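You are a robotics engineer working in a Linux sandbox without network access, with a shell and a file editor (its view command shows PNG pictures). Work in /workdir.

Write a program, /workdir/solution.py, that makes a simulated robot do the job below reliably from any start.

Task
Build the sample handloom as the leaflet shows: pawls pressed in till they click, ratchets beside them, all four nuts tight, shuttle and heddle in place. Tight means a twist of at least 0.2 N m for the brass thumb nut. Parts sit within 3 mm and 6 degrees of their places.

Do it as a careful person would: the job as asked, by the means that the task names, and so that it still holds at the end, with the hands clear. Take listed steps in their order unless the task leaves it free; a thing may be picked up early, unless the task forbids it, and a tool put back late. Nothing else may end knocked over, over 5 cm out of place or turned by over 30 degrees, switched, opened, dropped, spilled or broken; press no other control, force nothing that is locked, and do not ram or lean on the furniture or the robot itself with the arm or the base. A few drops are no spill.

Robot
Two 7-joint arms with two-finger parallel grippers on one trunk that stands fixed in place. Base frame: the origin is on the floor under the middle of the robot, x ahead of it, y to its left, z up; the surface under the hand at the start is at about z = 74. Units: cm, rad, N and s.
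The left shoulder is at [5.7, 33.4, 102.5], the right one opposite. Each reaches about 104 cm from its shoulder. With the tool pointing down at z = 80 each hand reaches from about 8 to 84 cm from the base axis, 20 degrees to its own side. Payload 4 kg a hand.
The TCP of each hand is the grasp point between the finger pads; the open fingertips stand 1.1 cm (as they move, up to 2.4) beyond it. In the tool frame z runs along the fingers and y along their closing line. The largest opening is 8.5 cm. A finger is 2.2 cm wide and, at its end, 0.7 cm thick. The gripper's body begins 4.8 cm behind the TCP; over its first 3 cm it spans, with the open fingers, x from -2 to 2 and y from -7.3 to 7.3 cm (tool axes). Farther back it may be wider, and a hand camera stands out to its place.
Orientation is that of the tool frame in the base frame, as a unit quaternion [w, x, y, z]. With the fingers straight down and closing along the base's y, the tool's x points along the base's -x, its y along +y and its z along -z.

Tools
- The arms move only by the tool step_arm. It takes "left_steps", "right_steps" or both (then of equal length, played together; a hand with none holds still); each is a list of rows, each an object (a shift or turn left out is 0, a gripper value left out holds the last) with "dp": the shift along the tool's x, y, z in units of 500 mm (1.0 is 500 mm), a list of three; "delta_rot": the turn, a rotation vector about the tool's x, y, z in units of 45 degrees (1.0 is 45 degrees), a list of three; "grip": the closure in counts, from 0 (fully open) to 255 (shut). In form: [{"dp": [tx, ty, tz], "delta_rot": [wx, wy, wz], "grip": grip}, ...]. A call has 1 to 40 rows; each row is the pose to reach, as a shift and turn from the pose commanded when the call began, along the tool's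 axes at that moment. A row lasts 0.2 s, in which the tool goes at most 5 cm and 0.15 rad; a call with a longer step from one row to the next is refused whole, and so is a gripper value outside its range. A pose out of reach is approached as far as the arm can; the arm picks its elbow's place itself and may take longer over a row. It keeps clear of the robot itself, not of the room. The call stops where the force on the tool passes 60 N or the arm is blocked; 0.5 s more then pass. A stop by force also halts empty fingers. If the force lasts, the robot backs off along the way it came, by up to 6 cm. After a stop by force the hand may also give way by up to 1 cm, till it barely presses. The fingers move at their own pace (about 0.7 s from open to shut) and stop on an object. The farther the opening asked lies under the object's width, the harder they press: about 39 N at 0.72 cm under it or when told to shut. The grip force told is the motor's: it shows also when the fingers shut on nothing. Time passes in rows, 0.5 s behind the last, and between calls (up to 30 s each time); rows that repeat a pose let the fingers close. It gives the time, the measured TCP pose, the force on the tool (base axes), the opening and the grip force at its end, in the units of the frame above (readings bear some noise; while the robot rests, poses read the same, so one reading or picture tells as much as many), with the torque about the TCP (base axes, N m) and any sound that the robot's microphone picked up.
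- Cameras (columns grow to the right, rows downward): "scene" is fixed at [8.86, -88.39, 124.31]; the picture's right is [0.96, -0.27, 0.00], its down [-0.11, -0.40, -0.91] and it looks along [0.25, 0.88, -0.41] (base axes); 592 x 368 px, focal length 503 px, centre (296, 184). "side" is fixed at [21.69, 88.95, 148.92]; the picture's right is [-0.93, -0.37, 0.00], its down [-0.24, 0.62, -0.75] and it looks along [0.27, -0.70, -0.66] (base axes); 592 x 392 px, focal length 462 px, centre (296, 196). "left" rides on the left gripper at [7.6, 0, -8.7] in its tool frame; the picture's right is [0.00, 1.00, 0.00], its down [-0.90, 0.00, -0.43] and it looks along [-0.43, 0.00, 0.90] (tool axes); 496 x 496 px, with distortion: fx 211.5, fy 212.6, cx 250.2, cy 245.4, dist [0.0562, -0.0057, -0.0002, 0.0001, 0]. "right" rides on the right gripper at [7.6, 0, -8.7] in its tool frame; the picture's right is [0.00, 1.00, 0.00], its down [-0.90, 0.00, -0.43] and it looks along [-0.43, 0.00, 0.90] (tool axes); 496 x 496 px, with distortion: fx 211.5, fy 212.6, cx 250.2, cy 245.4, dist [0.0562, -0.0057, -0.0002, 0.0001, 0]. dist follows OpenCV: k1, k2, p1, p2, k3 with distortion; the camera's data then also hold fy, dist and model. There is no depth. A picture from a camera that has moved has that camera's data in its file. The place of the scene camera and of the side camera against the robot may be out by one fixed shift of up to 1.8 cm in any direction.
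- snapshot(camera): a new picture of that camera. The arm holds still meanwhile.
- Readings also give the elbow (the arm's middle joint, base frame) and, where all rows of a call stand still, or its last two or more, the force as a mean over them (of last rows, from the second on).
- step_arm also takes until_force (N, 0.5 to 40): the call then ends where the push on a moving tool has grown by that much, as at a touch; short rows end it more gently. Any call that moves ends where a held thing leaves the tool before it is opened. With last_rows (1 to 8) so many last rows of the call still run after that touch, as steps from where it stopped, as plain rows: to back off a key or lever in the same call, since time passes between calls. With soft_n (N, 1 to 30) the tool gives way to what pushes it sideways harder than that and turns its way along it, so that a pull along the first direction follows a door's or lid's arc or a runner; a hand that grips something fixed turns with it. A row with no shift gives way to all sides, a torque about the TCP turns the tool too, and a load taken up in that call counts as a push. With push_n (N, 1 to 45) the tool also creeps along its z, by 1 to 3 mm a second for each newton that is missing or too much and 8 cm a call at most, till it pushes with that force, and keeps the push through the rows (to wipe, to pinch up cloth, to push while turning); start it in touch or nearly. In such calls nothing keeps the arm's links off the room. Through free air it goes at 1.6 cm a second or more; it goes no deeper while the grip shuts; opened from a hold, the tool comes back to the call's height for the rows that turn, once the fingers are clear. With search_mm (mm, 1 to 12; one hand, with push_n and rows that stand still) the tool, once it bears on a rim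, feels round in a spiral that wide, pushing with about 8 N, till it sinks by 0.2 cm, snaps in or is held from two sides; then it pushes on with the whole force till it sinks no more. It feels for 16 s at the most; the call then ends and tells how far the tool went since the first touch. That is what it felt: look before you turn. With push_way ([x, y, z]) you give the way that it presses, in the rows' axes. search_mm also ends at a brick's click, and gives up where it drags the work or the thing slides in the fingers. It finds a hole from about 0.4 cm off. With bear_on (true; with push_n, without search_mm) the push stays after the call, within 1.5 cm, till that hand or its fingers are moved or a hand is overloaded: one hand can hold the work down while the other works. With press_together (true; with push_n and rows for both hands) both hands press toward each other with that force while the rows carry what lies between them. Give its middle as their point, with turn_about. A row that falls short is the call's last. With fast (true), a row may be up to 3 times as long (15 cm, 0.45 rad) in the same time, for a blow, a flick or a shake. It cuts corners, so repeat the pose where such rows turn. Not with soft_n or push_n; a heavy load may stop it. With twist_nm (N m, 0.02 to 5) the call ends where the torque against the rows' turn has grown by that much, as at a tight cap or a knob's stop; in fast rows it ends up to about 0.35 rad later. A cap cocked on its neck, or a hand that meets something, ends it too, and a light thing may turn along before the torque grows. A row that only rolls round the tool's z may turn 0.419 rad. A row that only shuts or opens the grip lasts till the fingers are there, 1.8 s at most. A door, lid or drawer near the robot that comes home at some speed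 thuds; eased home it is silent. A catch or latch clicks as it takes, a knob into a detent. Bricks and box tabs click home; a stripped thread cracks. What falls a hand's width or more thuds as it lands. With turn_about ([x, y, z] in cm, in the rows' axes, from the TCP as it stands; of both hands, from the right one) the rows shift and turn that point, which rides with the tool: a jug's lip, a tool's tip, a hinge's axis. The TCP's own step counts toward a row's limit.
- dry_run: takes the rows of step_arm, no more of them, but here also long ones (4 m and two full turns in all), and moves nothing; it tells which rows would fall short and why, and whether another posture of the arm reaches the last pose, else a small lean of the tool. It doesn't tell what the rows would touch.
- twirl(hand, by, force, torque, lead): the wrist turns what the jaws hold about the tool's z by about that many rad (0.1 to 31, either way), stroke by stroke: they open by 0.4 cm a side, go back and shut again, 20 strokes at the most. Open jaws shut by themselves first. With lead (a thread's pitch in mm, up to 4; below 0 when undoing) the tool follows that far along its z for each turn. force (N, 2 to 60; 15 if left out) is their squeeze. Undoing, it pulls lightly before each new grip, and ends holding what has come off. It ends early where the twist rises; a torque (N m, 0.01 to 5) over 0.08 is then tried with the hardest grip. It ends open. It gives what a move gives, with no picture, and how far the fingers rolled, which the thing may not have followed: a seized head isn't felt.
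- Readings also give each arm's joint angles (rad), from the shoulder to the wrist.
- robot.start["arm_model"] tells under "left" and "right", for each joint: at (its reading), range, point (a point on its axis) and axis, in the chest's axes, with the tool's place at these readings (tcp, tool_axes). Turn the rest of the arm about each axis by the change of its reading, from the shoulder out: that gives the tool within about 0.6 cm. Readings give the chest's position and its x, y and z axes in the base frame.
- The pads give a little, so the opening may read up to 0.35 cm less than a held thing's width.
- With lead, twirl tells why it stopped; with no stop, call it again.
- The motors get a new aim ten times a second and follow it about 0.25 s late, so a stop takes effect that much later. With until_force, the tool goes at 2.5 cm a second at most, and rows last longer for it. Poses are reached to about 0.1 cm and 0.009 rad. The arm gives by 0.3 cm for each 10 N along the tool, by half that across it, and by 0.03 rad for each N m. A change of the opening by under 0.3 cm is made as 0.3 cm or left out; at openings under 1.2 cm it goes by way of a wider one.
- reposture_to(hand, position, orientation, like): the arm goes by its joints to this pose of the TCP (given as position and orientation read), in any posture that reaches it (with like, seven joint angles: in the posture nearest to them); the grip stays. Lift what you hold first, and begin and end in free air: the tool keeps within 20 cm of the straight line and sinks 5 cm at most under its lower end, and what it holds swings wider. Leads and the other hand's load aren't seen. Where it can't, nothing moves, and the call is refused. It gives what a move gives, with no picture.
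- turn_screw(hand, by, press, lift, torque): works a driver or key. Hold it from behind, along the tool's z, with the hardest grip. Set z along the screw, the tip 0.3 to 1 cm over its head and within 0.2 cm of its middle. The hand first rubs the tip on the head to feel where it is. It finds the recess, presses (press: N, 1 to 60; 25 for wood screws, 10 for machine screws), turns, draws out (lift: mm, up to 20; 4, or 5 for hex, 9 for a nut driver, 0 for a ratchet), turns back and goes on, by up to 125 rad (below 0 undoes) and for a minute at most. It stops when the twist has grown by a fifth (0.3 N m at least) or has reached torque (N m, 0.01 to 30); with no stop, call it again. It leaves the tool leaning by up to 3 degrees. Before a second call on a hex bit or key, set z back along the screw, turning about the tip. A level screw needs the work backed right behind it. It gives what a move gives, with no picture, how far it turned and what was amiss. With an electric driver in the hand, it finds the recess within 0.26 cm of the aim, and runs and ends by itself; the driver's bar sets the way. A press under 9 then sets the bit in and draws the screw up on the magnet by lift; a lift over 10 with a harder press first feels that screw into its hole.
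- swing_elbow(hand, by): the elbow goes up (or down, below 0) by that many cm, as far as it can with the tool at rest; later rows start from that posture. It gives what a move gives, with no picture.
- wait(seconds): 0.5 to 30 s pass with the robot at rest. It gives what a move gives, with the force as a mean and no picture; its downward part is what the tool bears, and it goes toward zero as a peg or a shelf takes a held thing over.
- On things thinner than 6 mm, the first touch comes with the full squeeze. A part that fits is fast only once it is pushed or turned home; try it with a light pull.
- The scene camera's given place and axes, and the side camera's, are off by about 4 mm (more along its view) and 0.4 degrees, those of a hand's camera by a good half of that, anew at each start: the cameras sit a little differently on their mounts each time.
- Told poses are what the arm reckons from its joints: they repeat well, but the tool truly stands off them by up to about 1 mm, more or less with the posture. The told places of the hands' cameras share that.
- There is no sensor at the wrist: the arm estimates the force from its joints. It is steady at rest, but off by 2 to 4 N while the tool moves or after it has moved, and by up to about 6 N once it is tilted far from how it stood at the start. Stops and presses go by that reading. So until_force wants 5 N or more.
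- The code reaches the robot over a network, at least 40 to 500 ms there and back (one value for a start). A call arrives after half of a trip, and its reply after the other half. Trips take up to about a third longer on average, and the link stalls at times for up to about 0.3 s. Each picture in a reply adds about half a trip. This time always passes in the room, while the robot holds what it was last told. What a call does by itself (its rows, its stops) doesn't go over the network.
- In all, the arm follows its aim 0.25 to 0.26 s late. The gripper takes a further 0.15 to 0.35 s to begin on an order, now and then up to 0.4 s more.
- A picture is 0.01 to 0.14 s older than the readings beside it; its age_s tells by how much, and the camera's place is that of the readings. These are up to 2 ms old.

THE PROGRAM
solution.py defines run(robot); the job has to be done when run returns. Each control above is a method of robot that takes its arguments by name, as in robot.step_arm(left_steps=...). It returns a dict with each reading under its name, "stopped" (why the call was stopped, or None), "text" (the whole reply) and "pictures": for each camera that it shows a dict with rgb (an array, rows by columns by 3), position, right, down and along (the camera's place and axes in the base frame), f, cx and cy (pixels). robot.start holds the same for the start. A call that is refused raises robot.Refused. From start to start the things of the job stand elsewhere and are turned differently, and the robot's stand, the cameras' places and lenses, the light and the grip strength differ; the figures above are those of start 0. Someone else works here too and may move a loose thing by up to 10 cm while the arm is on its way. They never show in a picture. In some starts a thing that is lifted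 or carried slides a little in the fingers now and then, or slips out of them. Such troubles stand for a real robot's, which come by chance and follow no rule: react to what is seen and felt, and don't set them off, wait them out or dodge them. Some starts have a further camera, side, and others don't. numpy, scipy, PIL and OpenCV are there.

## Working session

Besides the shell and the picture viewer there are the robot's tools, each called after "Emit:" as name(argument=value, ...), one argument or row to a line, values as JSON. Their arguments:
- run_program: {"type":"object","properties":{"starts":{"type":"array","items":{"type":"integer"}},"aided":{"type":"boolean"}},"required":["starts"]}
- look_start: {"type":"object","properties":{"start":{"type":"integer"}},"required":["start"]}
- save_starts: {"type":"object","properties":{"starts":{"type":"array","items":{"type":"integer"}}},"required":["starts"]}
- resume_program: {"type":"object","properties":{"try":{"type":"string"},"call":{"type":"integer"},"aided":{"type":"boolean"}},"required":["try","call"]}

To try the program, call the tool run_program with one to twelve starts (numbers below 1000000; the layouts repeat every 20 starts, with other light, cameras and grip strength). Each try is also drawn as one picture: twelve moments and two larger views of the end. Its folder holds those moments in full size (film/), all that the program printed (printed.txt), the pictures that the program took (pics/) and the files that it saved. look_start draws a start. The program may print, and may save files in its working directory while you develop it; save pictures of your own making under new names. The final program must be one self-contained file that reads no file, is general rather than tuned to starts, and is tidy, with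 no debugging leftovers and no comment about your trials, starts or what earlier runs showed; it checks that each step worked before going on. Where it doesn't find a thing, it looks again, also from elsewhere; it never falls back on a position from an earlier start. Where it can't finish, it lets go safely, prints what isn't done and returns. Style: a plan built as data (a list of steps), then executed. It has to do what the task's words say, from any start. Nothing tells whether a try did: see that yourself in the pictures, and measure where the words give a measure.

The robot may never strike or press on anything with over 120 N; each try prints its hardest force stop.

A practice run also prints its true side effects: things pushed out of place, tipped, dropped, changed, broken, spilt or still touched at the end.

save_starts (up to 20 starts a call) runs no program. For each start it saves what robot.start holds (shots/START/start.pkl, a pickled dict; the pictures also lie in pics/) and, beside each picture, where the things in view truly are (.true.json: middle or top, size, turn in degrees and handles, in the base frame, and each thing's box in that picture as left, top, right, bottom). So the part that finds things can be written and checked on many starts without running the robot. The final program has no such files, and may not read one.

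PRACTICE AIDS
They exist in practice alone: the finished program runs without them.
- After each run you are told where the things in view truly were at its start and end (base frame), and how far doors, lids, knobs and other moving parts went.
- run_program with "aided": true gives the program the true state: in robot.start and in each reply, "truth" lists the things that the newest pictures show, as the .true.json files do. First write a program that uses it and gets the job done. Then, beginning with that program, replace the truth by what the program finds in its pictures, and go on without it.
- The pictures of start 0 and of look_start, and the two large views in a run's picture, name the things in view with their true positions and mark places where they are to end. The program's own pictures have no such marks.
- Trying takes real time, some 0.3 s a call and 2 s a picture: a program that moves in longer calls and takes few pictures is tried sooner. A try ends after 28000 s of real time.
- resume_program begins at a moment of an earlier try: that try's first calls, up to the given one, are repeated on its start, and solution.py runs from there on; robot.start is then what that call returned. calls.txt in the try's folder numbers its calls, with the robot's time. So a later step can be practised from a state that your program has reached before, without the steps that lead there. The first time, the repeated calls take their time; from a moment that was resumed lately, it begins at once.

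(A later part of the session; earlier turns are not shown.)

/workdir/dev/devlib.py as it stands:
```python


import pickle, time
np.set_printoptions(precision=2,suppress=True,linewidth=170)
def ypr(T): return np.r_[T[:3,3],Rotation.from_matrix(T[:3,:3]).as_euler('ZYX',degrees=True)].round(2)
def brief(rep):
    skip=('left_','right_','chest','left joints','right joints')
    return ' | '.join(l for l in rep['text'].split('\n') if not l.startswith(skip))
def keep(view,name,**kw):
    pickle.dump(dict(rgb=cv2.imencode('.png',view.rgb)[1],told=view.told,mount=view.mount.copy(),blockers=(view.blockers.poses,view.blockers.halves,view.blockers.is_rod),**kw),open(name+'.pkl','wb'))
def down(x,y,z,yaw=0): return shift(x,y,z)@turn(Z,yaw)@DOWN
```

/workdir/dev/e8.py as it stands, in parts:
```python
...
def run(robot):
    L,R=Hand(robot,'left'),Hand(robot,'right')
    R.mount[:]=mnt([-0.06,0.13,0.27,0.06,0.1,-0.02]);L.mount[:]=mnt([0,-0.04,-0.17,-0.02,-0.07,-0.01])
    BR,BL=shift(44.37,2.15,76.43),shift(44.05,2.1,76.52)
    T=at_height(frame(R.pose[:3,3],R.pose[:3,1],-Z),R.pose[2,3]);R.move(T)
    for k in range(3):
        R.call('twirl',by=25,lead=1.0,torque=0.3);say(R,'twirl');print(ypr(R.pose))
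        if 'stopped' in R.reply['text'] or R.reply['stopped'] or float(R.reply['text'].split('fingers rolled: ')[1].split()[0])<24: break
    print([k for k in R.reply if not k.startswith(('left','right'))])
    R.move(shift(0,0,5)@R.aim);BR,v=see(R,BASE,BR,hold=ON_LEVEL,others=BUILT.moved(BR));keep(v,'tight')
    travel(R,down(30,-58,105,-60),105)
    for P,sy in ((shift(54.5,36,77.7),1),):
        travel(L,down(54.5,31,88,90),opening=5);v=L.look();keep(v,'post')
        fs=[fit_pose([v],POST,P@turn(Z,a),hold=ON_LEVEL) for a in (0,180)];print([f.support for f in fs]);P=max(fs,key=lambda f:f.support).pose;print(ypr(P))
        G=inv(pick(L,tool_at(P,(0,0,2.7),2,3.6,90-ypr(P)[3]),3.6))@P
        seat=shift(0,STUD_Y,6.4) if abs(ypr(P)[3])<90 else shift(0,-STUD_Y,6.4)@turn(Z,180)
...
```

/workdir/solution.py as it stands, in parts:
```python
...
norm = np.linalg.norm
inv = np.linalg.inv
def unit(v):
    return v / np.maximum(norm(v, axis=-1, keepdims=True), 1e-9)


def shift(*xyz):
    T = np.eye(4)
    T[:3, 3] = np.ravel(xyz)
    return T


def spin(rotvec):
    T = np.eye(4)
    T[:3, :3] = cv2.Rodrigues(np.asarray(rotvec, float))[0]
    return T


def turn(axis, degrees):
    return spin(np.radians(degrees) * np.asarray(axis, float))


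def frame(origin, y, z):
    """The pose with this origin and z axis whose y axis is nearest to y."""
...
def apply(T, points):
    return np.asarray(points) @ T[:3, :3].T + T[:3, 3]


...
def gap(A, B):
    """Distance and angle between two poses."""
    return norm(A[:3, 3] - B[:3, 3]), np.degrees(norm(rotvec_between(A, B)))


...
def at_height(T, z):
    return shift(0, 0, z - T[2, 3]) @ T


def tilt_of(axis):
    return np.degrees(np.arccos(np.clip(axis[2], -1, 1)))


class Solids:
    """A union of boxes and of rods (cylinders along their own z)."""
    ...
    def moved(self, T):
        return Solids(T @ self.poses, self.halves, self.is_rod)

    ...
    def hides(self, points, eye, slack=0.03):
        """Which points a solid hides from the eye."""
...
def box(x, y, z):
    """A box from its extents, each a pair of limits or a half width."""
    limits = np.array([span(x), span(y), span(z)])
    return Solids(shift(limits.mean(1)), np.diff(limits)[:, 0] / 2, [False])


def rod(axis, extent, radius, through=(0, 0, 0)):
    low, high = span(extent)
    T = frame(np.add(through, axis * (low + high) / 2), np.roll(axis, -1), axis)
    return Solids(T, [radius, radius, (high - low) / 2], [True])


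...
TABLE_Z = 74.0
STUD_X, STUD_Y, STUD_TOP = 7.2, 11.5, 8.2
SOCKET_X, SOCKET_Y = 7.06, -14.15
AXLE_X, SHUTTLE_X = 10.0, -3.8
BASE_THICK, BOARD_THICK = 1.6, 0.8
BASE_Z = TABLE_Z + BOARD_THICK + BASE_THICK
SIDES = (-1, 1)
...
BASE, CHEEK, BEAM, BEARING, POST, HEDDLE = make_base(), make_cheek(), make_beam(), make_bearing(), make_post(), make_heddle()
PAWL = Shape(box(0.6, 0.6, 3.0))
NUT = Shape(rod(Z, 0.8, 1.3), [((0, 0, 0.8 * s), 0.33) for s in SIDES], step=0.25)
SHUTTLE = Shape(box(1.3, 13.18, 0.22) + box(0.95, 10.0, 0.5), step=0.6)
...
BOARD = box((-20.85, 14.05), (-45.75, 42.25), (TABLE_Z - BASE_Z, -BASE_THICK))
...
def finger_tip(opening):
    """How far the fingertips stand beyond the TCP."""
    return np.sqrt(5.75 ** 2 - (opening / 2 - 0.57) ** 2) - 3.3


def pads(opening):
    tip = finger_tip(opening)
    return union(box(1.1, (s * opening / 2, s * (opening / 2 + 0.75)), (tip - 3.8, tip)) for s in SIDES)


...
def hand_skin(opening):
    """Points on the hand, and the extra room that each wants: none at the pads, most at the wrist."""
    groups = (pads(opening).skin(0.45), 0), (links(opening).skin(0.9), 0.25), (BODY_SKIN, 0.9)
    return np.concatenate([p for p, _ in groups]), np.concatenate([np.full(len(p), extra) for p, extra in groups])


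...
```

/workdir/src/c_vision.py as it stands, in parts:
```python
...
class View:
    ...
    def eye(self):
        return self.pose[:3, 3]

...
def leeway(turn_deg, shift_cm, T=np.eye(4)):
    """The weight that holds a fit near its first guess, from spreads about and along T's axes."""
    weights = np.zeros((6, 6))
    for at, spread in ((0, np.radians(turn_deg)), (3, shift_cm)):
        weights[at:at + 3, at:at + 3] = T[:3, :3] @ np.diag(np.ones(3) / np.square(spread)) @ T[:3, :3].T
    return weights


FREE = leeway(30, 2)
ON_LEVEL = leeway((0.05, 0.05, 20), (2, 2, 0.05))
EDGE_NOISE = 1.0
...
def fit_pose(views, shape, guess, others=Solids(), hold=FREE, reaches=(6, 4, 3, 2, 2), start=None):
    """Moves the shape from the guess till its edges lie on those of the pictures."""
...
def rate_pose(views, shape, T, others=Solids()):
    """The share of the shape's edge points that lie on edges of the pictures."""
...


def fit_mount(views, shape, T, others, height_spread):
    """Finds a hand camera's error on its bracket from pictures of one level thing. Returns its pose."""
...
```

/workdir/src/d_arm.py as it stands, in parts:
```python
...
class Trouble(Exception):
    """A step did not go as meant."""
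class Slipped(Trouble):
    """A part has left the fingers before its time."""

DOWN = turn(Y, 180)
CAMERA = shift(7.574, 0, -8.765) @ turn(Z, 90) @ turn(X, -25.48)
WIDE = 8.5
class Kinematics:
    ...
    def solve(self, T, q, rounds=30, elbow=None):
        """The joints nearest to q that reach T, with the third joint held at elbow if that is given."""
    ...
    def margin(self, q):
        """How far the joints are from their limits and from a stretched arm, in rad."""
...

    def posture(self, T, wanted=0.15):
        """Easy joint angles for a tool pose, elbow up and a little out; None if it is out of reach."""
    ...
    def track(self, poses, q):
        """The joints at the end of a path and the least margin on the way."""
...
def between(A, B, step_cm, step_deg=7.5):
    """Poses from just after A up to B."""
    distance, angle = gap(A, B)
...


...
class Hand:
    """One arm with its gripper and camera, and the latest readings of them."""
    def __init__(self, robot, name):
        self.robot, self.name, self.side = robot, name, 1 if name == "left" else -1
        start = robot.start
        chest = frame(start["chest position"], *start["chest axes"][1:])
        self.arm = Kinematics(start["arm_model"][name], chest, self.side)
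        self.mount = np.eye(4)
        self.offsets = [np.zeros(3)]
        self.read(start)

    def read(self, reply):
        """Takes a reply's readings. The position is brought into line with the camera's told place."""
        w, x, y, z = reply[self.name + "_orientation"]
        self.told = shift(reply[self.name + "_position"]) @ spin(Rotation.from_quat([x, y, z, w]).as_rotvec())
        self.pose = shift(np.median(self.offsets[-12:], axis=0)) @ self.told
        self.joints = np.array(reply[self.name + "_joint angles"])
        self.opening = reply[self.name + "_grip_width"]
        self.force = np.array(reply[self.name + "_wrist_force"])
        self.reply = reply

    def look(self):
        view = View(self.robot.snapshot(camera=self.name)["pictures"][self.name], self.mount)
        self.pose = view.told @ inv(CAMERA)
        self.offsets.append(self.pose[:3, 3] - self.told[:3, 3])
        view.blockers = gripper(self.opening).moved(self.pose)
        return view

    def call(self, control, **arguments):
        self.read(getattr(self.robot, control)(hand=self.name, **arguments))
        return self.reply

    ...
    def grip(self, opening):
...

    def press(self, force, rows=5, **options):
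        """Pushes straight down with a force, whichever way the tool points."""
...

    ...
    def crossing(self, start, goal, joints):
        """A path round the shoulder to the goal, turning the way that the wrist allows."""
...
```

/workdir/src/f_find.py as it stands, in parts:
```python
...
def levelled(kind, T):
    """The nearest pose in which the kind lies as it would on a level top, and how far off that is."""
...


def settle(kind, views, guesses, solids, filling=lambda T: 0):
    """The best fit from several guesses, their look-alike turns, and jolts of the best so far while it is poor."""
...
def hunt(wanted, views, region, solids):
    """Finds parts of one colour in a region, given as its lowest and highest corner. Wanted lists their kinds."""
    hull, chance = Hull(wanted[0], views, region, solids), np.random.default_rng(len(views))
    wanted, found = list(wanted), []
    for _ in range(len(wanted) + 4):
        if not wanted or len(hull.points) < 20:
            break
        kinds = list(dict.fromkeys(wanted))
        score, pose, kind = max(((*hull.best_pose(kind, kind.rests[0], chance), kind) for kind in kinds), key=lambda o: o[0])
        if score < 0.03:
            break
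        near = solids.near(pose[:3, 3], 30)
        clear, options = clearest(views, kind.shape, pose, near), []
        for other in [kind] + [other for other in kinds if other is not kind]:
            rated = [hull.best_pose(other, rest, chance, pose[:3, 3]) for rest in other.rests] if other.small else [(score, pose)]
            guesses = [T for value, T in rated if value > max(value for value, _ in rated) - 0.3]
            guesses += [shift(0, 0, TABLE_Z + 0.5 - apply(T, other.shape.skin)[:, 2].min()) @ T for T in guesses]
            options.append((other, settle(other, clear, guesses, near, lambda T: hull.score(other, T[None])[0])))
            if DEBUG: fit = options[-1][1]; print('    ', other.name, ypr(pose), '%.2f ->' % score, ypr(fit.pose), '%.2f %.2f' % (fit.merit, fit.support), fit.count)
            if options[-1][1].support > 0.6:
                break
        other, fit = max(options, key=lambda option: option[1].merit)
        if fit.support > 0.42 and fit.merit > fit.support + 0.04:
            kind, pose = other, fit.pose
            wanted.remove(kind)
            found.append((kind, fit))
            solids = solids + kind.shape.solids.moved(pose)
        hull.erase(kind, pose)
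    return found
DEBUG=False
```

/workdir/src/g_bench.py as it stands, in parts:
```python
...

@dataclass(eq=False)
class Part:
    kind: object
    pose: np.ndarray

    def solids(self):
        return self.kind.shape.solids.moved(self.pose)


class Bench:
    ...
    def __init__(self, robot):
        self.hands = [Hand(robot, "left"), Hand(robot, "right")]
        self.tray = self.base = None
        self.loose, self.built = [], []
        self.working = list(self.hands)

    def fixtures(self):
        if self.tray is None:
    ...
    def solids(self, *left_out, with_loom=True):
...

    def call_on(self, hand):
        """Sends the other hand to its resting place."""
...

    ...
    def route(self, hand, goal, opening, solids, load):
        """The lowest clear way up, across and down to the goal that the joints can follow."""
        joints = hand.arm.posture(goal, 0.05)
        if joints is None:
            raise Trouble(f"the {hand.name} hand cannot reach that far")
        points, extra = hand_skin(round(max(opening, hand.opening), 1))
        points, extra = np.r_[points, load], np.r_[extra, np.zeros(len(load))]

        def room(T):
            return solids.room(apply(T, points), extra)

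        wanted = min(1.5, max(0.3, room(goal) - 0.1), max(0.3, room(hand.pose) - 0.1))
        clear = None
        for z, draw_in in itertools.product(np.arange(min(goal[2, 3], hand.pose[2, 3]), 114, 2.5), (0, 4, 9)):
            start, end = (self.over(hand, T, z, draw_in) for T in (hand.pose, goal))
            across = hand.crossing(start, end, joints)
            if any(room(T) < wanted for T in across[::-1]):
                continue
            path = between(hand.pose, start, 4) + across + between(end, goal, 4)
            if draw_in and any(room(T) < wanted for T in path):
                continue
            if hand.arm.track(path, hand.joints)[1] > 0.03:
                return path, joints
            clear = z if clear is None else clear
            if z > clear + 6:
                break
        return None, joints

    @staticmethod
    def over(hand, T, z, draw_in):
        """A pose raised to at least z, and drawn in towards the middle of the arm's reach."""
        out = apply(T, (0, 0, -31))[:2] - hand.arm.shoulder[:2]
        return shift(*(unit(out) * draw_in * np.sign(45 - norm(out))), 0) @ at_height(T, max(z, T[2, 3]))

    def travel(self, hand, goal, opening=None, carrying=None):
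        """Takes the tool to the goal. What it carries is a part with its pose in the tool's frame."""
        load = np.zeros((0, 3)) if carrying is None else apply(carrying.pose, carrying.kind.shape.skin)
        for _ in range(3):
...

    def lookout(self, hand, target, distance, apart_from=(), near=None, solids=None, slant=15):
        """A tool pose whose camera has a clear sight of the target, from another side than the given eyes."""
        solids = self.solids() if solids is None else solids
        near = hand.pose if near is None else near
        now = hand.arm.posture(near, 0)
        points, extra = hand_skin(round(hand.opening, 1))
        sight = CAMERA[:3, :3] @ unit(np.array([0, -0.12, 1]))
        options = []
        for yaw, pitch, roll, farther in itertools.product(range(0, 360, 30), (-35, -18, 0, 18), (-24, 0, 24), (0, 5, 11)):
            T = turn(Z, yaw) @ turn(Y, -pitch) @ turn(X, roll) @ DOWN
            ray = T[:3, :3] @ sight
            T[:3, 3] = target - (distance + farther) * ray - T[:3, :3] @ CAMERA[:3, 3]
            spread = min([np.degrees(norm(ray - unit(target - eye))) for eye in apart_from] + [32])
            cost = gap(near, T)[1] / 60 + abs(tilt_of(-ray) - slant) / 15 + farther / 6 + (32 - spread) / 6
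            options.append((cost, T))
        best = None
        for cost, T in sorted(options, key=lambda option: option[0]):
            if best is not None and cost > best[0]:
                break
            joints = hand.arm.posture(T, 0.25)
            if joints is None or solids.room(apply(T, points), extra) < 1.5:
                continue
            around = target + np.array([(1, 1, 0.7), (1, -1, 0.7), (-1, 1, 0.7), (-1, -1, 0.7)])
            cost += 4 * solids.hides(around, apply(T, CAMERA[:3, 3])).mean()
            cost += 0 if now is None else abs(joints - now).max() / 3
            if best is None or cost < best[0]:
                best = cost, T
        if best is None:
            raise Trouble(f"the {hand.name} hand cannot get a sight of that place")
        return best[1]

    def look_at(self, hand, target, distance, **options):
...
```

```bash
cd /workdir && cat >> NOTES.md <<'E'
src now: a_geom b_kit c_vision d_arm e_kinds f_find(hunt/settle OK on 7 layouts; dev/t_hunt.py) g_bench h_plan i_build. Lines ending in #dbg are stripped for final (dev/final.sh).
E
cat > src/e_kinds.py <<'E'


# ---------------------------------------------------------------- the kinds of part

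@dataclass
class Hold:
    """A way to take a part: the point between the pads, the line they close on, how far the tips may pass it."""
    point: tuple
    axis: np.ndarray
    width: float
    bites: tuple
    cost: float = 0.0


@dataclass(eq=False)
class Kind:
    """Twins are the turns that leave a part as it was, flips those that only leave it looking much the same.

    Rests are the ways it may lie, the right way up first. The core is what has the materials' colours.
    The entry is how far over its seat it first meets the loom.
    """
    name: str
    shape: Shape
    materials: dict
    twins: list
    flips: list
    rests: list
    holds: list
    entry: float = 0.0
    core: Solids = None

    def __post_init__(self):
        core = self.core or self.shape.solids
        points = np.random.default_rng(0).uniform(self.shape.skin.min(0) - 1.2, self.shape.skin.max(0) + 1.2, (9000, 3))
        distance = core.distance(points)
        self.inside, self.around = points[distance < -0.1][:100], points[(distance > 0.45) & (distance < 1.1)][:160]
        self.outward = unit(np.column_stack([core.distance(self.around + 0.1 * axis) - core.distance(self.around)
                                             for axis in (X, Y, Z)]))
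        self.ups = np.array([(rest @ twin)[2, :3] for rest in self.rests for twin in self.twins])
        self.small = self.shape.size < 10

    def tidied(self, T):
        """The same pose, with a round part spun so that its frame lies as level as it can."""
        if self.shape is BEAM:
            return frame(T[:3, 3], T[:3, 1], Z - T[2, 1] * T[:3, 1])
        if self.shape is NUT:
            axis = T[:3, 2] * np.copysign(1, T[2, 2])
            return frame(T[:3, 3], np.cross(Z, axis) if tilt_of(axis) > 0.5 else Y, axis)
        return T


def turns(axis, step):
    return [turn(axis, angle) for angle in range(0, 360, step)]


def either_end_up(poses):
    return poses + [turn(X, 180) @ T for T in poses]


SAME = [np.eye(4)]
HALF_TURNS = SAME + [turn(axis, 180) for axis in (Z, X, Y)]
ANY_FACE = SAME + [turn(X, 90), turn(X, -90), turn(Y, 90), turn(Y, -90), turn(X, 180)]
DARK = {"dark wood": 1, "pale wood": 0.04}

BASES = Kind("base", BASE, {"pale wood": 1, "brass": 0.5}, SAME, HALF_TURNS[:2], SAME,
             [Hold((-9.75, 1, -0.8), X, 5.5, (0.3,))], core=BASE.solids[~BASE.solids.is_rod])
PAWLS = Kind("pawl", PAWL, {"red": 1, "orange": 0.3}, either_end_up(turns(Z, 90)), turns(Z, 30)[:3], ANY_FACE[:2],
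             [Hold((0, 0, 1.7), Y, 1.2, (0.9, 0.3, -0.1, -0.4))], 1.1)
CHEEKS = Kind("cheek", CHEEK, {"red wood": 1, "red": 0.8, "orange": 0.6, "dark wood": 0.5, "pale wood": 0.15},
              turns(Z, 180), HALF_TURNS[::2], ANY_FACE[:3], [Hold((0, 0, 0.7), Y, 2.0, (0.8,))], 8.2)
CLOTH_BEAMS, WARP_BEAMS = (Kind(name, BEAM, {material: 1}, turns(Y, 10), HALF_TURNS[:2], SAME,
                                [Hold((0, -2, 0), X, 3.05, (0.9,))], 1.6, rod(Y, 8.6, 1.53))
                           for name, material in (("cloth beam", "green"), ("warp beam", "cream")))
BEARINGS = Kind("bearing block", BEARING, DARK, SAME, HALF_TURNS, ANY_FACE,
                [Hold((-1.5, 0, 0), Y, 2.0, (0.35, 0, -0.3)), Hold((-2.1, 0, 0), Y, 2.0, (0.35, 0), 0.4),
                 Hold((0, 0, 0), Y, 2.0, (0.35, 0, -0.3), 1), Hold((1.6, 0, 0), Y, 2.0, (0.35, 0), 1.5),
                 Hold((0, 0, 0), X, 5.8, (0.35, 0, -0.3), 3)], 3.2)
NUTS = Kind("thumb nut", NUT, {"brass": 1}, either_end_up(turns(Z, 30)),
            SAME + [turn(axis, 50 * s) for axis in (X, Y) for s in SIDES], ANY_FACE[:2],
            [Hold((0, 0, 0), Y, 2.56, (0.3, 0, -0.3))], 1.8)
POSTS = Kind("heddle block", POST, DARK, SAME, [shift(0, 0, 0.65) @ T @ shift(0, 0, -0.65) for T in HALF_TURNS], ANY_FACE,
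             [Hold((0, 0, 1.1), X, 3.6, (0.6, 0.2, -0.2)), Hold((0, 0, 1.1), Y, 2.0, (0.6, 0.2), 0.7)], 1.3)
SHUTTLES = Kind("shuttle", SHUTTLE, {"orange": 1, "red wood": 0.5, "red": 0.5}, turns(Z, 180), SAME, SAME,
                [Hold((0, 0, 0), X, 2.6, (0.55, 0.3))], 0.6, box(0.95, 10, 0.5))
HEDDLES = Kind("heddle", HEDDLE, {"grey": 1, "cream": 1, "dark wood": 0.6, "pale wood": 0.15}, turns(Z, 180), SAME, SAME,
               [Hold((0, 0, 3.7), X, 1.2, (0.7,))], 3.4, box(0.5, 10.15, 3))
E
cat > src/h_plan.py <<'E'


# ---------------------------------------------------------------- choosing grasps

STANDOFF = 4.0
LET_GO = 0.8
NEVER = 1e3


@dataclass(eq=False)
class Grasp:
    hold: Hold
    tool: np.ndarray
    cost: float


@functools.lru_cache(None)
def grasps_of(kind):
    """All tool poses, in the part's frame, in which only the pads meet it."""
    out = []
    for hold in kind.holds:
        points, extra = hand_skin(round(hold.width + LET_GO, 1))
        for side, around, (rank, bite) in itertools.product(SIDES, turns(hold.axis, 15), enumerate(hold.bites)):
            way = around[:3, :3] @ np.roll(hold.axis, 1)
            tool = frame(hold.point + way * (bite - finger_tip(hold.width)), side * hold.axis, way)
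            if kind.shape.solids.room(apply(tool, points), extra) > 0.15:
                out.append(Grasp(hold, tool, hold.cost + 0.4 * rank))
    return out


@dataclass
class Move:
    """One hand's carrying of a part from its start to its end pose."""
    cost: float
    hand: Hand = None
    grasp: Grasp = None
    start: np.ndarray = None
    opening: float = 0.0
    end: np.ndarray = None


class Planner:
    """Finds the easiest move of one part among the things that stand round it."""

    def __init__(self, bench, part):
        self.bench, self.part, self.solids = bench, part, bench.solids(part)
        self.known = {}

    def strain(self, hand, T, rise):
        """The cost for an arm of holding the tool here, and of coming down to it."""
        joints = hand.arm.posture(T, 0.08)
        if joints is None or hand.arm.margin(hand.arm.solve(shift(0, 0, rise) @ T, joints)) < 0.04:
            return NEVER
        failed = sum(who is hand and gap(T, before)[0] < 2 and gap(T, before)[1] < 20 for who, before in self.bench.failed)
        return 3 * max(0, 0.7 - joints[3]) + 2 * max(0, 0.4 - hand.arm.margin(joints)) + 1.5 * failed

    def crowding(self, T, opening):
        """The cost of how near the open hand comes to other things, here and on its way in."""
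        points, extra = hand_skin(round(opening, 1))
        room = min(self.solids.room(apply(T @ shift(0, 0, -back), points), extra, 0.5) for back in (0, 2, STANDOFF))
        return NEVER if room < 0.06 else 8 * max(0, 0.33 - room)

    def stance(self, hand, T, openings, rise):
        """The cost of a tool pose with the best of the openings, and that opening."""
        key = hand.name, np.round(T + 1e-4, 2).tobytes(), openings, rise
        if key not in self.known:
            best = self.strain(hand, T, rise), openings[0]
            if best[0] < NEVER:
                best = min((best[0] + self.crowding(T, opening) + 0.3 * rank, opening) for rank, opening in enumerate(openings))
            self.known[key] = best
        return self.known[key]

    def easiest(self, hand, tools, costs, openings, rise, limit):
        """Which of the tool poses is cheapest, given what each costs at the least."""
        best = limit, None, None
        for i in np.argsort(costs):
            if costs[i] >= best[0] - 0.05:
                break
            cost, opening = self.stance(hand, tools[i], openings, rise)
            if costs[i] + cost < best[0]:
                best = costs[i] + cost, i, opening
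        return best

    @staticmethod
    def leaning(tools, easy, most):
        lean = np.degrees(np.arccos(np.clip(-tools[:, 2, 2], -1, 1)))
        return np.where(lean < most, (lean / easy) ** 1.5, NEVER)

    @staticmethod
    def turning(tools, T):
        return np.arccos(np.clip((np.einsum("nij,ij->n", tools[:, :3, :3], T[:3, :3]) - 1) / 2, -1, 1)) / np.pi

    def best_move(self, ends, end_costs, entry, easy, most, limit=40):
        """The cheapest move to one of the end poses, where the tool may lean easily and at most by so many degrees."""
        kind, best = self.part.kind, Move(limit)
        if not len(ends):
            return best
        starts, options = self.part.pose @ np.array(kind.twins), []
        for grasp in grasps_of(kind):
            picks, puts = starts @ grasp.tool, ends @ grasp.tool
            first, second = self.leaning(picks, 30, 62), self.leaning(puts, easy, most) + end_costs
            options.append((grasp.cost + first.min() + second.min(), grasp, picks, puts, first, second))
        for least, grasp, picks, puts, first, second in sorted(options, key=lambda option: option[0]):
            if least >= best.cost - 0.05:
                break
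            width = grasp.hold.width
            for hand in self.bench.hands:
                spent = grasp.cost + 0.4 * (hand not in self.bench.working)
                cost, i, opening = self.easiest(hand, picks, first + 0.3 * self.turning(picks, hand.pose),
                                                (width + 1.4, width + 0.8), 4, best.cost - spent - second.min())
                if i is None:
                    continue
                spent += cost
                cost, j, _ = self.easiest(hand, puts, second + 0.8 * self.turning(puts, picks[i]),
                                          (width + LET_GO,), entry + 1.5, best.cost - spent)
                if j is not None:
                    best = Move(spent + cost, hand, grasp, starts[i], opening, ends[j])
        return best

    def to_seat(self, seat):
        kind = self.part.kind
        if kind is NUTS and tilt_of(self.part.pose[:3, 2]) > 2:
            return Move(NEVER)
        return self.best_move(seat @ np.array(kind.twins), 0, kind.entry, 15, 2 if kind is NUTS else 56)

    def resting_places(self, seat, rests):
        """Free poses on the felt that the hands at the part and at the seat can both reach, with their costs."""
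        kind, tray, here = self.part.kind, self.bench.tray, self.part.pose[:3, 3]
        spots = apply(tray, [(x, y, -BASE_THICK) for x in np.arange(-18, 12, 1.5) for y in np.arange(-42, 40, 2.0)])
        things = self.solids[self.solids.halves[:, :2].min(1) < 15]
        free = things.distance(spots + 0.5 * Z)
        costs = np.maximum(0, 6 - free) / 5 + (norm(spots - here, axis=1) + norm(spots - seat[:3, 3], axis=1)) / 80
        for point, weight in ((here, 0.05), (seat[:3, 3], 0.3)):
            shoulder = min((hand.arm.shoulder for hand in self.bench.hands), key=lambda at: norm(at - point))
            costs += weight * np.maximum(0, np.abs(norm((spots - shoulder)[:, :2], axis=1) - 48) - 17)
        for _, before in self.bench.failed:
            costs += 1.5 * (norm((spots - before[:3, 3])[:, :2], axis=1) < 4)
        ends, end_costs, taken = [], [], []
        for i in np.argsort(costs):
            if free[i] < 2 or any(norm(spots[i] - other) < 4 for other in taken):
                continue
            count = len(ends)
            for around, (rest, cost) in itertools.product(turns(Z, 30), rests):
                T = tray @ around @ rest
                T[:3, 3] = spots[i] - Z * (kind.shape.skin @ T[2, :3]).min()
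                skin = apply(T, kind.shape.skin)
                if things.room(skin) > 1 and BOARD.moved(tray).distance(skin * (1, 1, 0) + Z * (TABLE_Z + 0.4)).max() < -0.39:
                    ends.append(T)
                    end_costs.append(costs[i] + cost)
            if len(ends) > count:
                taken.append(spots[i])
            if len(taken) == 6:
                break
        return np.array(ends), np.array(end_costs) - min(end_costs, default=0)

    def to_felt(self, seat):
        """A move that sets the part down the right way up, or else nearer to that than it lies."""
        kind = self.part.kind
        rests = [(np.eye(4), 0)]
        if kind is NUTS:
            rests += [(turn(Y, angle), abs(angle) / 15) for angle in (-30, -15, 15, 30)]
        if tilt_of(self.part.pose[:3, 2]) > 125:
            rests += [(rest, 2) for rest in kind.rests[1:5]]
        return self.best_move(*self.resting_places(seat, rests), 1, 30, 56)
E
cat > src/i_build.py <<'E'


# ---------------------------------------------------------------- building

# Where to look for the base, as tool positions; then where each hand looks over the tray, and for what.
OVERVIEWS = (((42, -12), (58, -12), (54, 6), (42, 10)), ((34, -26), (50, -28), (62, -2), (34, 0)))
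SWEEPS = {"right": ((-15, -12), (-10, -28), (-12, -43), (2, -43), (14, -43), (8, -26)),
          "left": ((-17, 19), (-17, 36), (-4, 42), (-3, 20), (12, 22), (16, 40), (4, 34))}
GROUPS = {"right": ([CLOTH_BEAMS], [WARP_BEAMS], [SHUTTLES], [PAWLS] * 2, [NUTS] * 4),
          "left": ([HEDDLES], [CHEEKS] * 2, [BEARINGS] * 4 + [POSTS] * 2)}
SURE = 0.55


@dataclass
class Held(Part):
    """A part in the fingers, with its pose in the tool's frame."""
    width: float = 0.0


@dataclass
class Step:
    """One part to put in: its seat in the base's frame, how far over it the part slides, and what takes it home."""
    name: str
    kind: Kind
    seat: np.ndarray
    stands_off: float = 0.0
    finish: object = None


class Builder(Bench):
    """Finds the parts and puts them together."""

    def __init__(self, robot):
        super().__init__(robot)
        self.held = self.holder = None

    # -- finding

    def find_base(self):
        hand, views = self.hands[1], []
        self.call_on(hand)
        for spots in OVERVIEWS:
            for x, y in spots:
                self.travel(hand, shift(x, y, 101) @ turn(Z, -20) @ DOWN, WIDE)
                views.append(hand.look())
            for _, fit in hunt([BASES], views, ((20, -45, TABLE_Z + BOARD_THICK), (90, 40, BASE_Z + 0.1)), Solids()):
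                if fit.support > SURE:
                    self.base = at_height(levelled(BASES, fit.pose)[0], BASE_Z)
                    self.tray = self.base.copy()
                    return
        raise Trouble("the base is not to be seen")

    def calibrate(self, hand, first):
        """Measures the hand's camera against the base, and brings the hand's reckoning into line with it."""
        views, middle = [], self.base[:3, 3]
        for attempt in range(2):
            for yaw in (0, 60, 120, 170):
                near = at_height(shift(middle), 95) @ turn(Z, hand.side * (yaw + 30 * attempt)) @ DOWN
                views.append(self.look_at(hand, middle, 30, apart_from=[view.eye for view in views], near=near, slant=22))
            seen = fit_mount(views, BASE, self.base, Solids(), 0.05)
            DBG('calibrated', hand.name, ypr(seen), ypr(hand.mount), rate_pose(views, BASE, seen).support)  #dbg
            if rate_pose(views, BASE, seen).support > SURE:
                if first:
                    self.base = at_height(levelled(BASES, seen)[0], BASE_Z)
                    self.tray = self.base.copy()
                hand.correct(self.base[:3, 3] - seen[:3, 3], views)
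                return views
            views, hand.mount[:] = [], np.eye(4)
        raise Trouble(f"the {hand.name} camera does not show the base clearly")

    def region(self, kind, middle, half):
        """The lowest and highest corner of the space round a point in which a part may lie."""
        corners = apply(self.tray, [(x, y, 0) for x in (-23, 28) for y in (-58, 56)])
        low, high = np.maximum(corners.min(0), middle - half), np.minimum(corners.max(0), middle + half)
        on_loom = bool(self.built) and norm((middle - self.base[:3, 3])[:2]) < 25
        return (*low[:2], TABLE_Z), (*high[:2], TABLE_Z + (11.5 if on_loom or kind is HEDDLES else 8))

    def sweep(self, hand, slant, offset=0):
        spots = apply(self.tray, [(x + offset, y, -1) for x, y in SWEEPS[hand.name]])
        return [self.look_at(hand, spot, 28, slant=slant) for spot in spots]

    def collect(self, wanted, views, middle, half):
        """Adds the parts found to the loose ones, and strikes them off the wanted kinds."""
        for kind, fit in hunt(wanted, views, self.region(wanted[0], middle, half), self.solids()):
            self.loose.append(Part(kind, kind.tidied(fit.pose)))
            wanted.remove(kind)
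            DBG('found', kind.name, ypr(self.loose[-1].pose), fit.support)  #dbg

    def search_tray(self, groups):
        """Looks over the whole tray from new sides till the groups of parts are all found."""
        for slant, offset in ((22, -3), (12, 4)):
            if any(groups):
                views = [view for hand in self.hands for view in self.sweep(hand, slant, offset)]
                views += [self.look_at(self.working[0], apply(self.base, (x, 0, 0)), 28) for x in (-14, 2)]
                for wanted in filter(None, groups):
                    self.collect(wanted, views, self.tray[:3, 3], 60)

    def survey(self):
        self.find_base()
        groups = []
        for hand in self.hands[::-1]:
            views = self.calibrate(hand, first=not groups) + self.sweep(hand, 8)
            for wanted in map(list, GROUPS[hand.name]):
                self.collect(wanted, views, apply(self.tray, (0, 30 * hand.side, 0)), np.array((30, 28, 0)))
                groups.append(wanted)
        self.search_tray(groups)

    def examine(self, hand, part, near):
        """Fits a loose part from close by. Returns the pictures, or None if it had to be sought elsewhere."""
        kind, middle, views = part.kind, part.pose[:3, 3].copy(), []
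        others = self.solids(part)
        for slant in (25, 20, 30):
            views.append(self.look_at(hand, middle, 20 if kind.small else 24, apart_from=[view.eye for view in views],
                                      near=near, slant=slant, sight=others))
            if len(views) > 1:
                fit = settle(kind, views, [part.pose], others.near(middle, 30))
                DBG('examined', kind.name, ypr(kind.tidied(fit.pose)), fit.support, len(views))  #dbg
                if fit.support > (SURE if len(views) > 2 else 0.64) and gap(fit.pose, part.pose)[0] < 2:
                    part.pose = kind.tidied(fit.pose)
                    return views
        self.loose.remove(part)
        wanted, count = [kind], len(self.loose)
        self.collect(wanted, views, middle, 6 + kind.shape.size)
        if not wanted and gap(self.loose[-1].pose, part.pose)[0] < 2.5:
            part.pose = self.loose.pop().pose
            self.loose.insert(count, part)
            return views
        self.seek(wanted, hand, middle)
        return None

    def seek(self, wanted, hand, middle):
        """Looks for a missing part round where it was, and then all over the tray."""
        if wanted:
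            spots = [middle * (1, 1, 0) + Z * BASE_Z + 7 * T[:3, 0] for T in turns(Z, 90)]
            views = [self.look_at(hand, spot, 29, slant=12) for spot in spots]
            self.collect(wanted, views, middle, 14 + wanted[0].shape.size)
        self.search_tray([wanted])
        if wanted:
            raise Trouble(f"a {wanted[0].name} is not to be found")

    def refit_base(self, views, in_front):
        """Follows the loom, which slides easily on the felt."""
        loom, others = self.loom(), self.solids(with_loom=False) + in_front
        fits = []
        for step in [np.zeros(3)] + [0.8 * T[:3, 0] for T in turns(Z, 60)]:
            fits.append(fit_pose(views, loom, shift(step) @ self.base, others, ON_BASE_LEVEL, (8, 5, 4, 3, 2, 2)))
            if fits[-1].support > SURE:
                break
        best = max(fits, key=lambda fit: fit.support)
        DBG('  base', ypr(best.pose)[:4], 'by', ypr(inv(self.base) @ best.pose)[[0, 1, 3]], best.support, best.count)  #dbg
        if best.support < 0.42:
            raise Trouble("the loom is not where it was")
        self.base = best.pose

    def find_loom(self):
        """Fits the loom afresh from farther off."""
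        hand, views = self.nearest_hand(self.base[:3, 3]), []
        for _ in range(3):
            views.append(self.look_at(hand, self.base[:3, 3], 30, apart_from=[view.eye for view in views]))
        try:
            self.refit_base(views, Solids())
        except Trouble:
            for _, fit in hunt([BASES], views, self.region(BASES, self.base[:3, 3], 28), self.solids(with_loom=False)):
                self.base = at_height(levelled(BASES, fit.pose)[0], BASE_Z)
            self.refit_base(views, Solids())

    def nearest_hand(self, point):
        return min(self.hands, key=lambda hand: norm(hand.arm.shoulder - point))

    # -- taking and setting down

    def take(self, part, move, views):
        """Looks once more from just over the part, closes on it and keeps it as the held one."""
        hand, kind, hold = move.hand, part.kind, move.grasp.hold
        self.call_on(hand)
        self.travel(hand, move.start @ move.grasp.tool @ shift(0, 0, -STANDOFF), move.opening)
        view, others = hand.look(), self.solids(part)
        level = levelled(kind, move.start)[1] < 1
        fit = fit_pose(views + [view], kind.shape, move.start, others, leeway((0.02, 0.02, 5) if level else 3, 0.3), (4, 3, 2, 2))
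        last = rate_pose([view], kind.shape, fit.pose, others)
        DBG('  take', hand.name, ypr(fit.pose), 'by', ypr(inv(move.start) @ fit.pose), fit.support, last.support, last.count)  #dbg
        if last.support < 0.33:
            raise Trouble(f"the {kind.name} is no longer where it was")
        tool = fit.pose @ move.grasp.tool
        hand.move(tool @ shift(0, 0, -STANDOFF + 0.5))
        hand.move(tool, 0.6, until_force=9)
        if gap(hand.pose, tool)[0] > 0.35:
            raise Trouble(f"the fingers do not get round the {kind.name}")
        pose = inv(hand.pose) @ fit.pose
        hand.grip(0)
        if abs(hand.opening - hold.width) > 0.35:
            hand.grip(move.opening)
            raise Trouble(f"the {kind.name} is not squarely between the fingers")
        self.loose.remove(part)
        self.held, self.holder = Held(kind, squared(pose, hold), hold.width), hand
        DBG('  held', hand.opening, ypr(move.grasp.tool @ self.held.pose))  #dbg

    def check_hold(self, view):
        """Measures the part in the fingers, where it can only have slid along the pads."""
        hand, held = self.holder, self.held
        shape, T, others = held.kind.shape, hand.pose @ held.pose, self.solids()
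        still = fit_pose([view], shape, T, others, leeway(0.1, (0.02, 0.005, 0.01), hand.pose), (3, 2, 2))
        sliding, slid = leeway((0.05, 8, 0.05), (0.5, 0.01, 0.5), hand.pose), still
        jolts = [shift(0.4 * s * axis) for axis in (X, Z) for s in SIDES] + [turn(Y, angle) for angle in (-15, -6, 6, 15)]
        pivot = hand.pose @ shift(0, 0, 1.5)
        for jolt in SAME + jolts * (still.support < SURE):
            fit = fit_pose([view], shape, pivot @ jolt @ inv(pivot) @ T, others, sliding, (10, 7, 5, 3, 2, 2))
            slid = max(slid, fit, key=lambda fit: fit.support)
        best = slid if slid.support > still.support + 0.12 else still
        DBG('  in hand', *((ypr(inv(hand.pose) @ f.pose @ inv(T) @ hand.pose), f.support) for f in (still, slid)), still.count)  #dbg
        held.pose = inv(hand.pose) @ best.pose
        return gap(T, best.pose)

    def tool_for(self, pose, rise=0.0):
        return shift(0, 0, rise) @ pose @ inv(self.held.pose)

    def height_over(self, pose):
        return (self.holder.pose @ self.held.pose)[2, 3] - pose[2, 3]

    def lower(self, pose, force):
        """Takes the held part straight down till it bears on something."""
        self.holder.move(self.tool_for(pose, -0.5), 0.3, until_force=force)
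        self.still_held()

    def still_held(self):
        if self.holder.opening < self.held.width - 0.5:
            raise Slipped(f"a {self.held.kind.name} slipped out of the {self.holder.name} hand")

    def let_go(self):
        """Opens the fingers and draws back. Returns the part as it then lies."""
        hand, part = self.holder, Part(self.held.kind, self.holder.pose @ self.held.pose)
        hand.grip(self.held.width + LET_GO)
        self.held = None
        hand.move(hand.pose @ shift(0, 0, -STANDOFF), 1.5)
        return part

    def set_down(self, end):
        hand = self.holder
        self.travel(hand, self.tool_for(end, 2.5), carrying=self.held)
        self.check_hold(hand.look())
        hand.move(self.tool_for(end, 1.2), 1.5)
        self.lower(end, 6)
        DBG('  set down', ypr(end), self.height_over(end))  #dbg
        if self.height_over(end) > 0.6:
            raise Trouble("something is in the way on the felt")
        part = self.let_go()
        part.pose = part.kind.tidied(levelled(part.kind, part.pose)[0])
        part.handled = True
        self.loose.append(part)

    # -- putting in

    def put_in(self, step, seat):
        """Brings the held part over its seat, aims by the camera, and lets it down into it."""
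        hand, kind = self.holder, step.kind
        self.travel(hand, self.tool_for(self.base @ seat, kind.entry + 1.5), carrying=self.held)
        for attempt in range(3):
            view = hand.look()
            distance, angle = self.check_hold(view)
            if distance > 0.8 or angle > 12:
                raise Trouble(f"the {kind.name} has slid too far in the fingers")
            self.refit_base([view], self.held.kind.shape.solids.moved(hand.pose @ self.held.pose))
            goal = self.base @ seat
            hand.move(self.tool_for(goal, kind.entry + 0.6), 1.5)
            hand.move(self.tool_for(goal, kind.entry + 0.4))
            self.lower(shift(0, 0, step.stands_off) @ goal, 7)
            DBG('  lowered', ypr(inv(goal) @ hand.pose @ self.held.pose), hand.force)  #dbg
            if self.height_over(goal) > step.stands_off + 0.25:
                hand.press(8, 3, search_mm=3 + attempt)
                self.still_held()
                DBG('  searched', ypr(inv(goal) @ hand.pose @ self.held.pose), brief(hand.reply))  #dbg
            if self.height_over(goal) < step.stands_off + 0.25:
                return
            hand.move(shift(0, 0, kind.entry + 1.5 - self.height_over(goal)) @ hand.pose, 1.0)
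            self.still_held()
        raise Trouble(f"the {step.name} does not go in")

    def press_home(self, step):
        """Presses a pawl till it clicks: first in the grip, then with the shut fingers on its top."""
        hand, top = self.holder, self.base @ step.seat @ shift(0, 0, 3)
        if not hand.clicked and tilt_of(-hand.pose[:3, 2]) < 5:
            hand.press(30)
        part = self.let_go()
        DBG('  clicked', hand.clicked, ypr(inv(self.base @ step.seat) @ part.pose))  #dbg
        if not hand.clicked:
            tool = frame(top[:3, 3] + finger_tip(0) * Z, hand.pose[:3, 1], -Z)
            self.travel(hand, shift(0, 0, 2.5) @ tool, 0)
            hand.move(shift(0, 0, -0.3) @ tool, 0.3, until_force=8)
            for force in (35, 45):
                if not hand.clicked:
                    hand.press(force)
            hand.move(shift(0, 0, STANDOFF) @ hand.pose, 1.5)
            hand.grip(3)
            DBG('  clicked', hand.clicked)  #dbg
        return hand.clicked

    def tighten(self, step):
        """Runs a nut down its thread till it is tight on its block."""
        hand, nut = self.holder, self.holder.pose @ self.held.pose
        if norm((nut - hand.pose)[:2, 3]) > 0.12 or tilt_of(-hand.pose[:3, 2]) > 1.5:
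            hand.grip(self.held.width + LET_GO)
            hand.move(frame(nut[:3, 3] + Z * (finger_tip(self.held.width) - 0.3), hand.pose[:3, 1], -Z))
        self.held, start, rolled = None, hand.pose[2, 3], 0
        for _ in range(4):
            reply = hand.call("twirl", by=25, lead=THREAD_PITCH, torque=NUT_TORQUE)
            rolled += reply["fingers rolled"]
            DBG('  twirled', start - hand.pose[2, 3], ypr(hand.pose), hand.force, brief(reply))  #dbg
            if "rose to the torque" in reply["text"] and rolled > 25:
                break
        hand.move(shift(0, 0, STANDOFF) @ hand.pose, 1.5)
        return "rose to the torque" in reply["text"]

    def confirm(self, hand, step, seat):
        """Checks by the camera that a part lies in its seat. Where it does not, it counts as loose again."""
        kind, views = step.kind, [hand.look()]
        for _ in range(3):
            self.refit_base(views, kind.shape.solids.moved(self.base @ seat))
            goal, others = self.base @ seat, self.solids()
            fit = fit_pose(views, kind.shape, goal, others, leeway(1.5, 0.1), (5, 4, 3, 2, 2))
            distance, angle = gap(kind.tidied(goal), kind.tidied(fit.pose))
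            DBG('  confirm', ypr(inv(goal) @ fit.pose), fit.support, fit.count)  #dbg
            if fit.support > 0.45 and distance < 0.25 and (angle < 4.5 or kind is NUTS):
                return
            views.append(self.look_at(hand, goal[:3, 3], 22, apart_from=[view.eye for view in views], slant=25))
        self.loose.append(Part(kind, fit.pose, handled=True))
        raise Trouble(f"the {step.name} is not in its place")

    # -- the steps

    def choose(self, part, seat):
        """The move to the seat, or one to the felt where that is much the easier. Tells which it is."""
        planner = Planner(self, part)
        direct, detour = planner.to_seat(seat), 12 if part.handled else 3.5
        if direct.hand is None or direct.cost > detour:
            aside = planner.to_felt(seat)
            if aside.hand is not None and (direct.hand is None or aside.cost + detour < direct.cost):
                aside.cost += detour
                return aside, False
        return direct, True

    def attempt(self, step, part):
        """Takes one part on by one move. Returns whether it is then in its seat."""
        move, views = self.choose(part, self.base @ step.seat)[0], None
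        hand = move.hand or self.nearest_hand(part.pose[:3, 3])
        while views is None:
            views = self.examine(hand, part, None if move.hand is None else move.start @ move.grasp.tool)
            if views is None:
                return False
            move, direct = self.choose(part, self.base @ step.seat)
            if move.hand is None:
                raise Trouble(f"no hand can take the {part.kind.name} as it lies")
            if move.hand is not hand:
                self.call_on(move.hand)
                hand, views = move.hand, None
        DBG('move', step.name, hand.name, direct, move.cost, ypr(move.start @ move.grasp.tool), ypr(move.end @ move.grasp.tool), move.grasp.hold.point, move.opening)  #dbg
        self.trying = hand, move.start @ move.grasp.tool
        self.take(part, move, views)
        self.trying = hand, move.end @ move.grasp.tool
        if not direct:
            self.set_down(move.end)
            return False
        seat, hand.clicked = inv(self.base) @ move.end, False
        self.put_in(step, seat)
        home = step.finish(self, step) if step.finish else self.let_go()
        self.confirm(hand, step, seat)
        self.built.append(Part(step.kind, seat))
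        if not home:
            raise Unfinished(f"the {step.name} is in its place, but did not go home")
        return True

    def install(self, step):
        part = None
        for _ in range(9):
            try:
                if not any(other.kind is step.kind for other in self.loose):
                    self.seek([step.kind], self.nearest_hand(self.base[:3, 3]), (self.base @ step.seat)[:3, 3])
                part = min((other for other in self.loose if other.kind is step.kind),
                           key=lambda other: self.choose(other, self.base @ step.seat)[0].cost + 2 * other.troubles - 3 * other.handled)
                if self.attempt(step, part):
                    return
            except Trouble as trouble:
                print(f"{step.name}: {trouble}")
                self.recover(step, part, trouble)
        raise Unfinished(f"the {step.name} could not be put in")

    def recover(self, step, part, trouble):
        """Empties the hand and takes it clear, so that the step can begin again."""
        hand = self.working[0]
        if self.trying is not None and not isinstance(trouble, Slipped):
            self.failed.append(self.trying)
        self.trying = None
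        if part in self.loose:
            part.troubles += 1
        if self.held is not None:
            self.put_aside(self.base @ step.seat)
        else:
            hand.move(hand.pose @ shift(0, 0, -2), 1.5)
        if self.built or "loom" in str(trouble):
            self.find_loom()

    def put_aside(self, seat):
        """Sets the held part down on free felt, or notes where it has fallen."""
        hand = self.holder
        for _ in range(3):
            part = Part(self.held.kind, hand.pose @ self.held.pose)
            try:
                self.still_held()
                planner = Planner(self, part)
                ends, costs = planner.resting_places(seat, [(np.eye(4), 0)])
                tools = ends.reshape(-1, 4, 4) @ inv(self.held.pose)
                costs = costs + planner.leaning(tools, 30, 62) + planner.turning(tools, hand.pose)
                index = planner.easiest(hand, tools, costs, (self.held.width + LET_GO,), 2.5, 40)[1]
                if index is None:
                    raise Unfinished(f"there is no room to put down the {part.kind.name}")
                self.trying = hand, tools[index]
                self.set_down(ends[index])
                return
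            except Slipped:
                self.held = None
                hand.move(shift(0, 0, 3) @ hand.pose, opening=5)
                self.seek([part.kind], hand, part.pose[:3, 3])
                return
            except Trouble:
                self.failed.append(self.trying)
        raise Unfinished(f"the {part.kind.name} cannot be put down")

    def draw_base_near(self):
        """Slides the base a little where a stud is out of an upright hand's easy reach."""
        studs = apply(self.base, [(s * STUD_X, t * STUD_Y, 0) for s in SIDES for t in SIDES])
        part = Part(BASES, self.base)
        things = self.solids(with_loom=False)
        things = things[things.halves[:, :2].min(1) < 15]

        def cost(step):
            reach = max(min(norm((stud + step - hand.arm.shoulder)[:2]) for hand in self.hands) for stud in studs)
            blocked = things.room(apply(shift(step) @ self.base, BASE.skin)) < 0.45
            return max(reach, 69) + 0.15 * norm(step) + NEVER * blocked

        steps = [np.array((x, y, 0)) for x in np.arange(-3.3, 0.1, 0.3) for y in np.arange(-3, 3.1, 0.5) if np.hypot(x, y) < 4]
        step = min(steps, key=cost)
        if cost(np.zeros(3)) < 70.3 or cost(step) > cost(np.zeros(3)):
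            return
        base, self.base = self.base, None
        move = Planner(self, part).best_move(np.array([shift(step) @ base]), 0, 1, 30, 40)
        self.base = base
        DBG('shift base', step, cost(step), move.cost)  #dbg
        if move.hand is None:
            raise Unfinished("the base is too far off")
        hand, tool = move.hand, move.start @ move.grasp.tool
        self.call_on(hand)
        self.travel(hand, tool @ shift(0, 0, -STANDOFF), move.opening)
        self.refit_base([hand.look()], Solids())
        hand.move(self.base @ move.grasp.tool, 0.6, until_force=9)
        hand.grip(0)
        if abs(hand.opening - move.grasp.hold.width) < 0.35:
            before = hand.pose
            hand.move(shift(step) @ hand.pose, 0.4, until_force=20)
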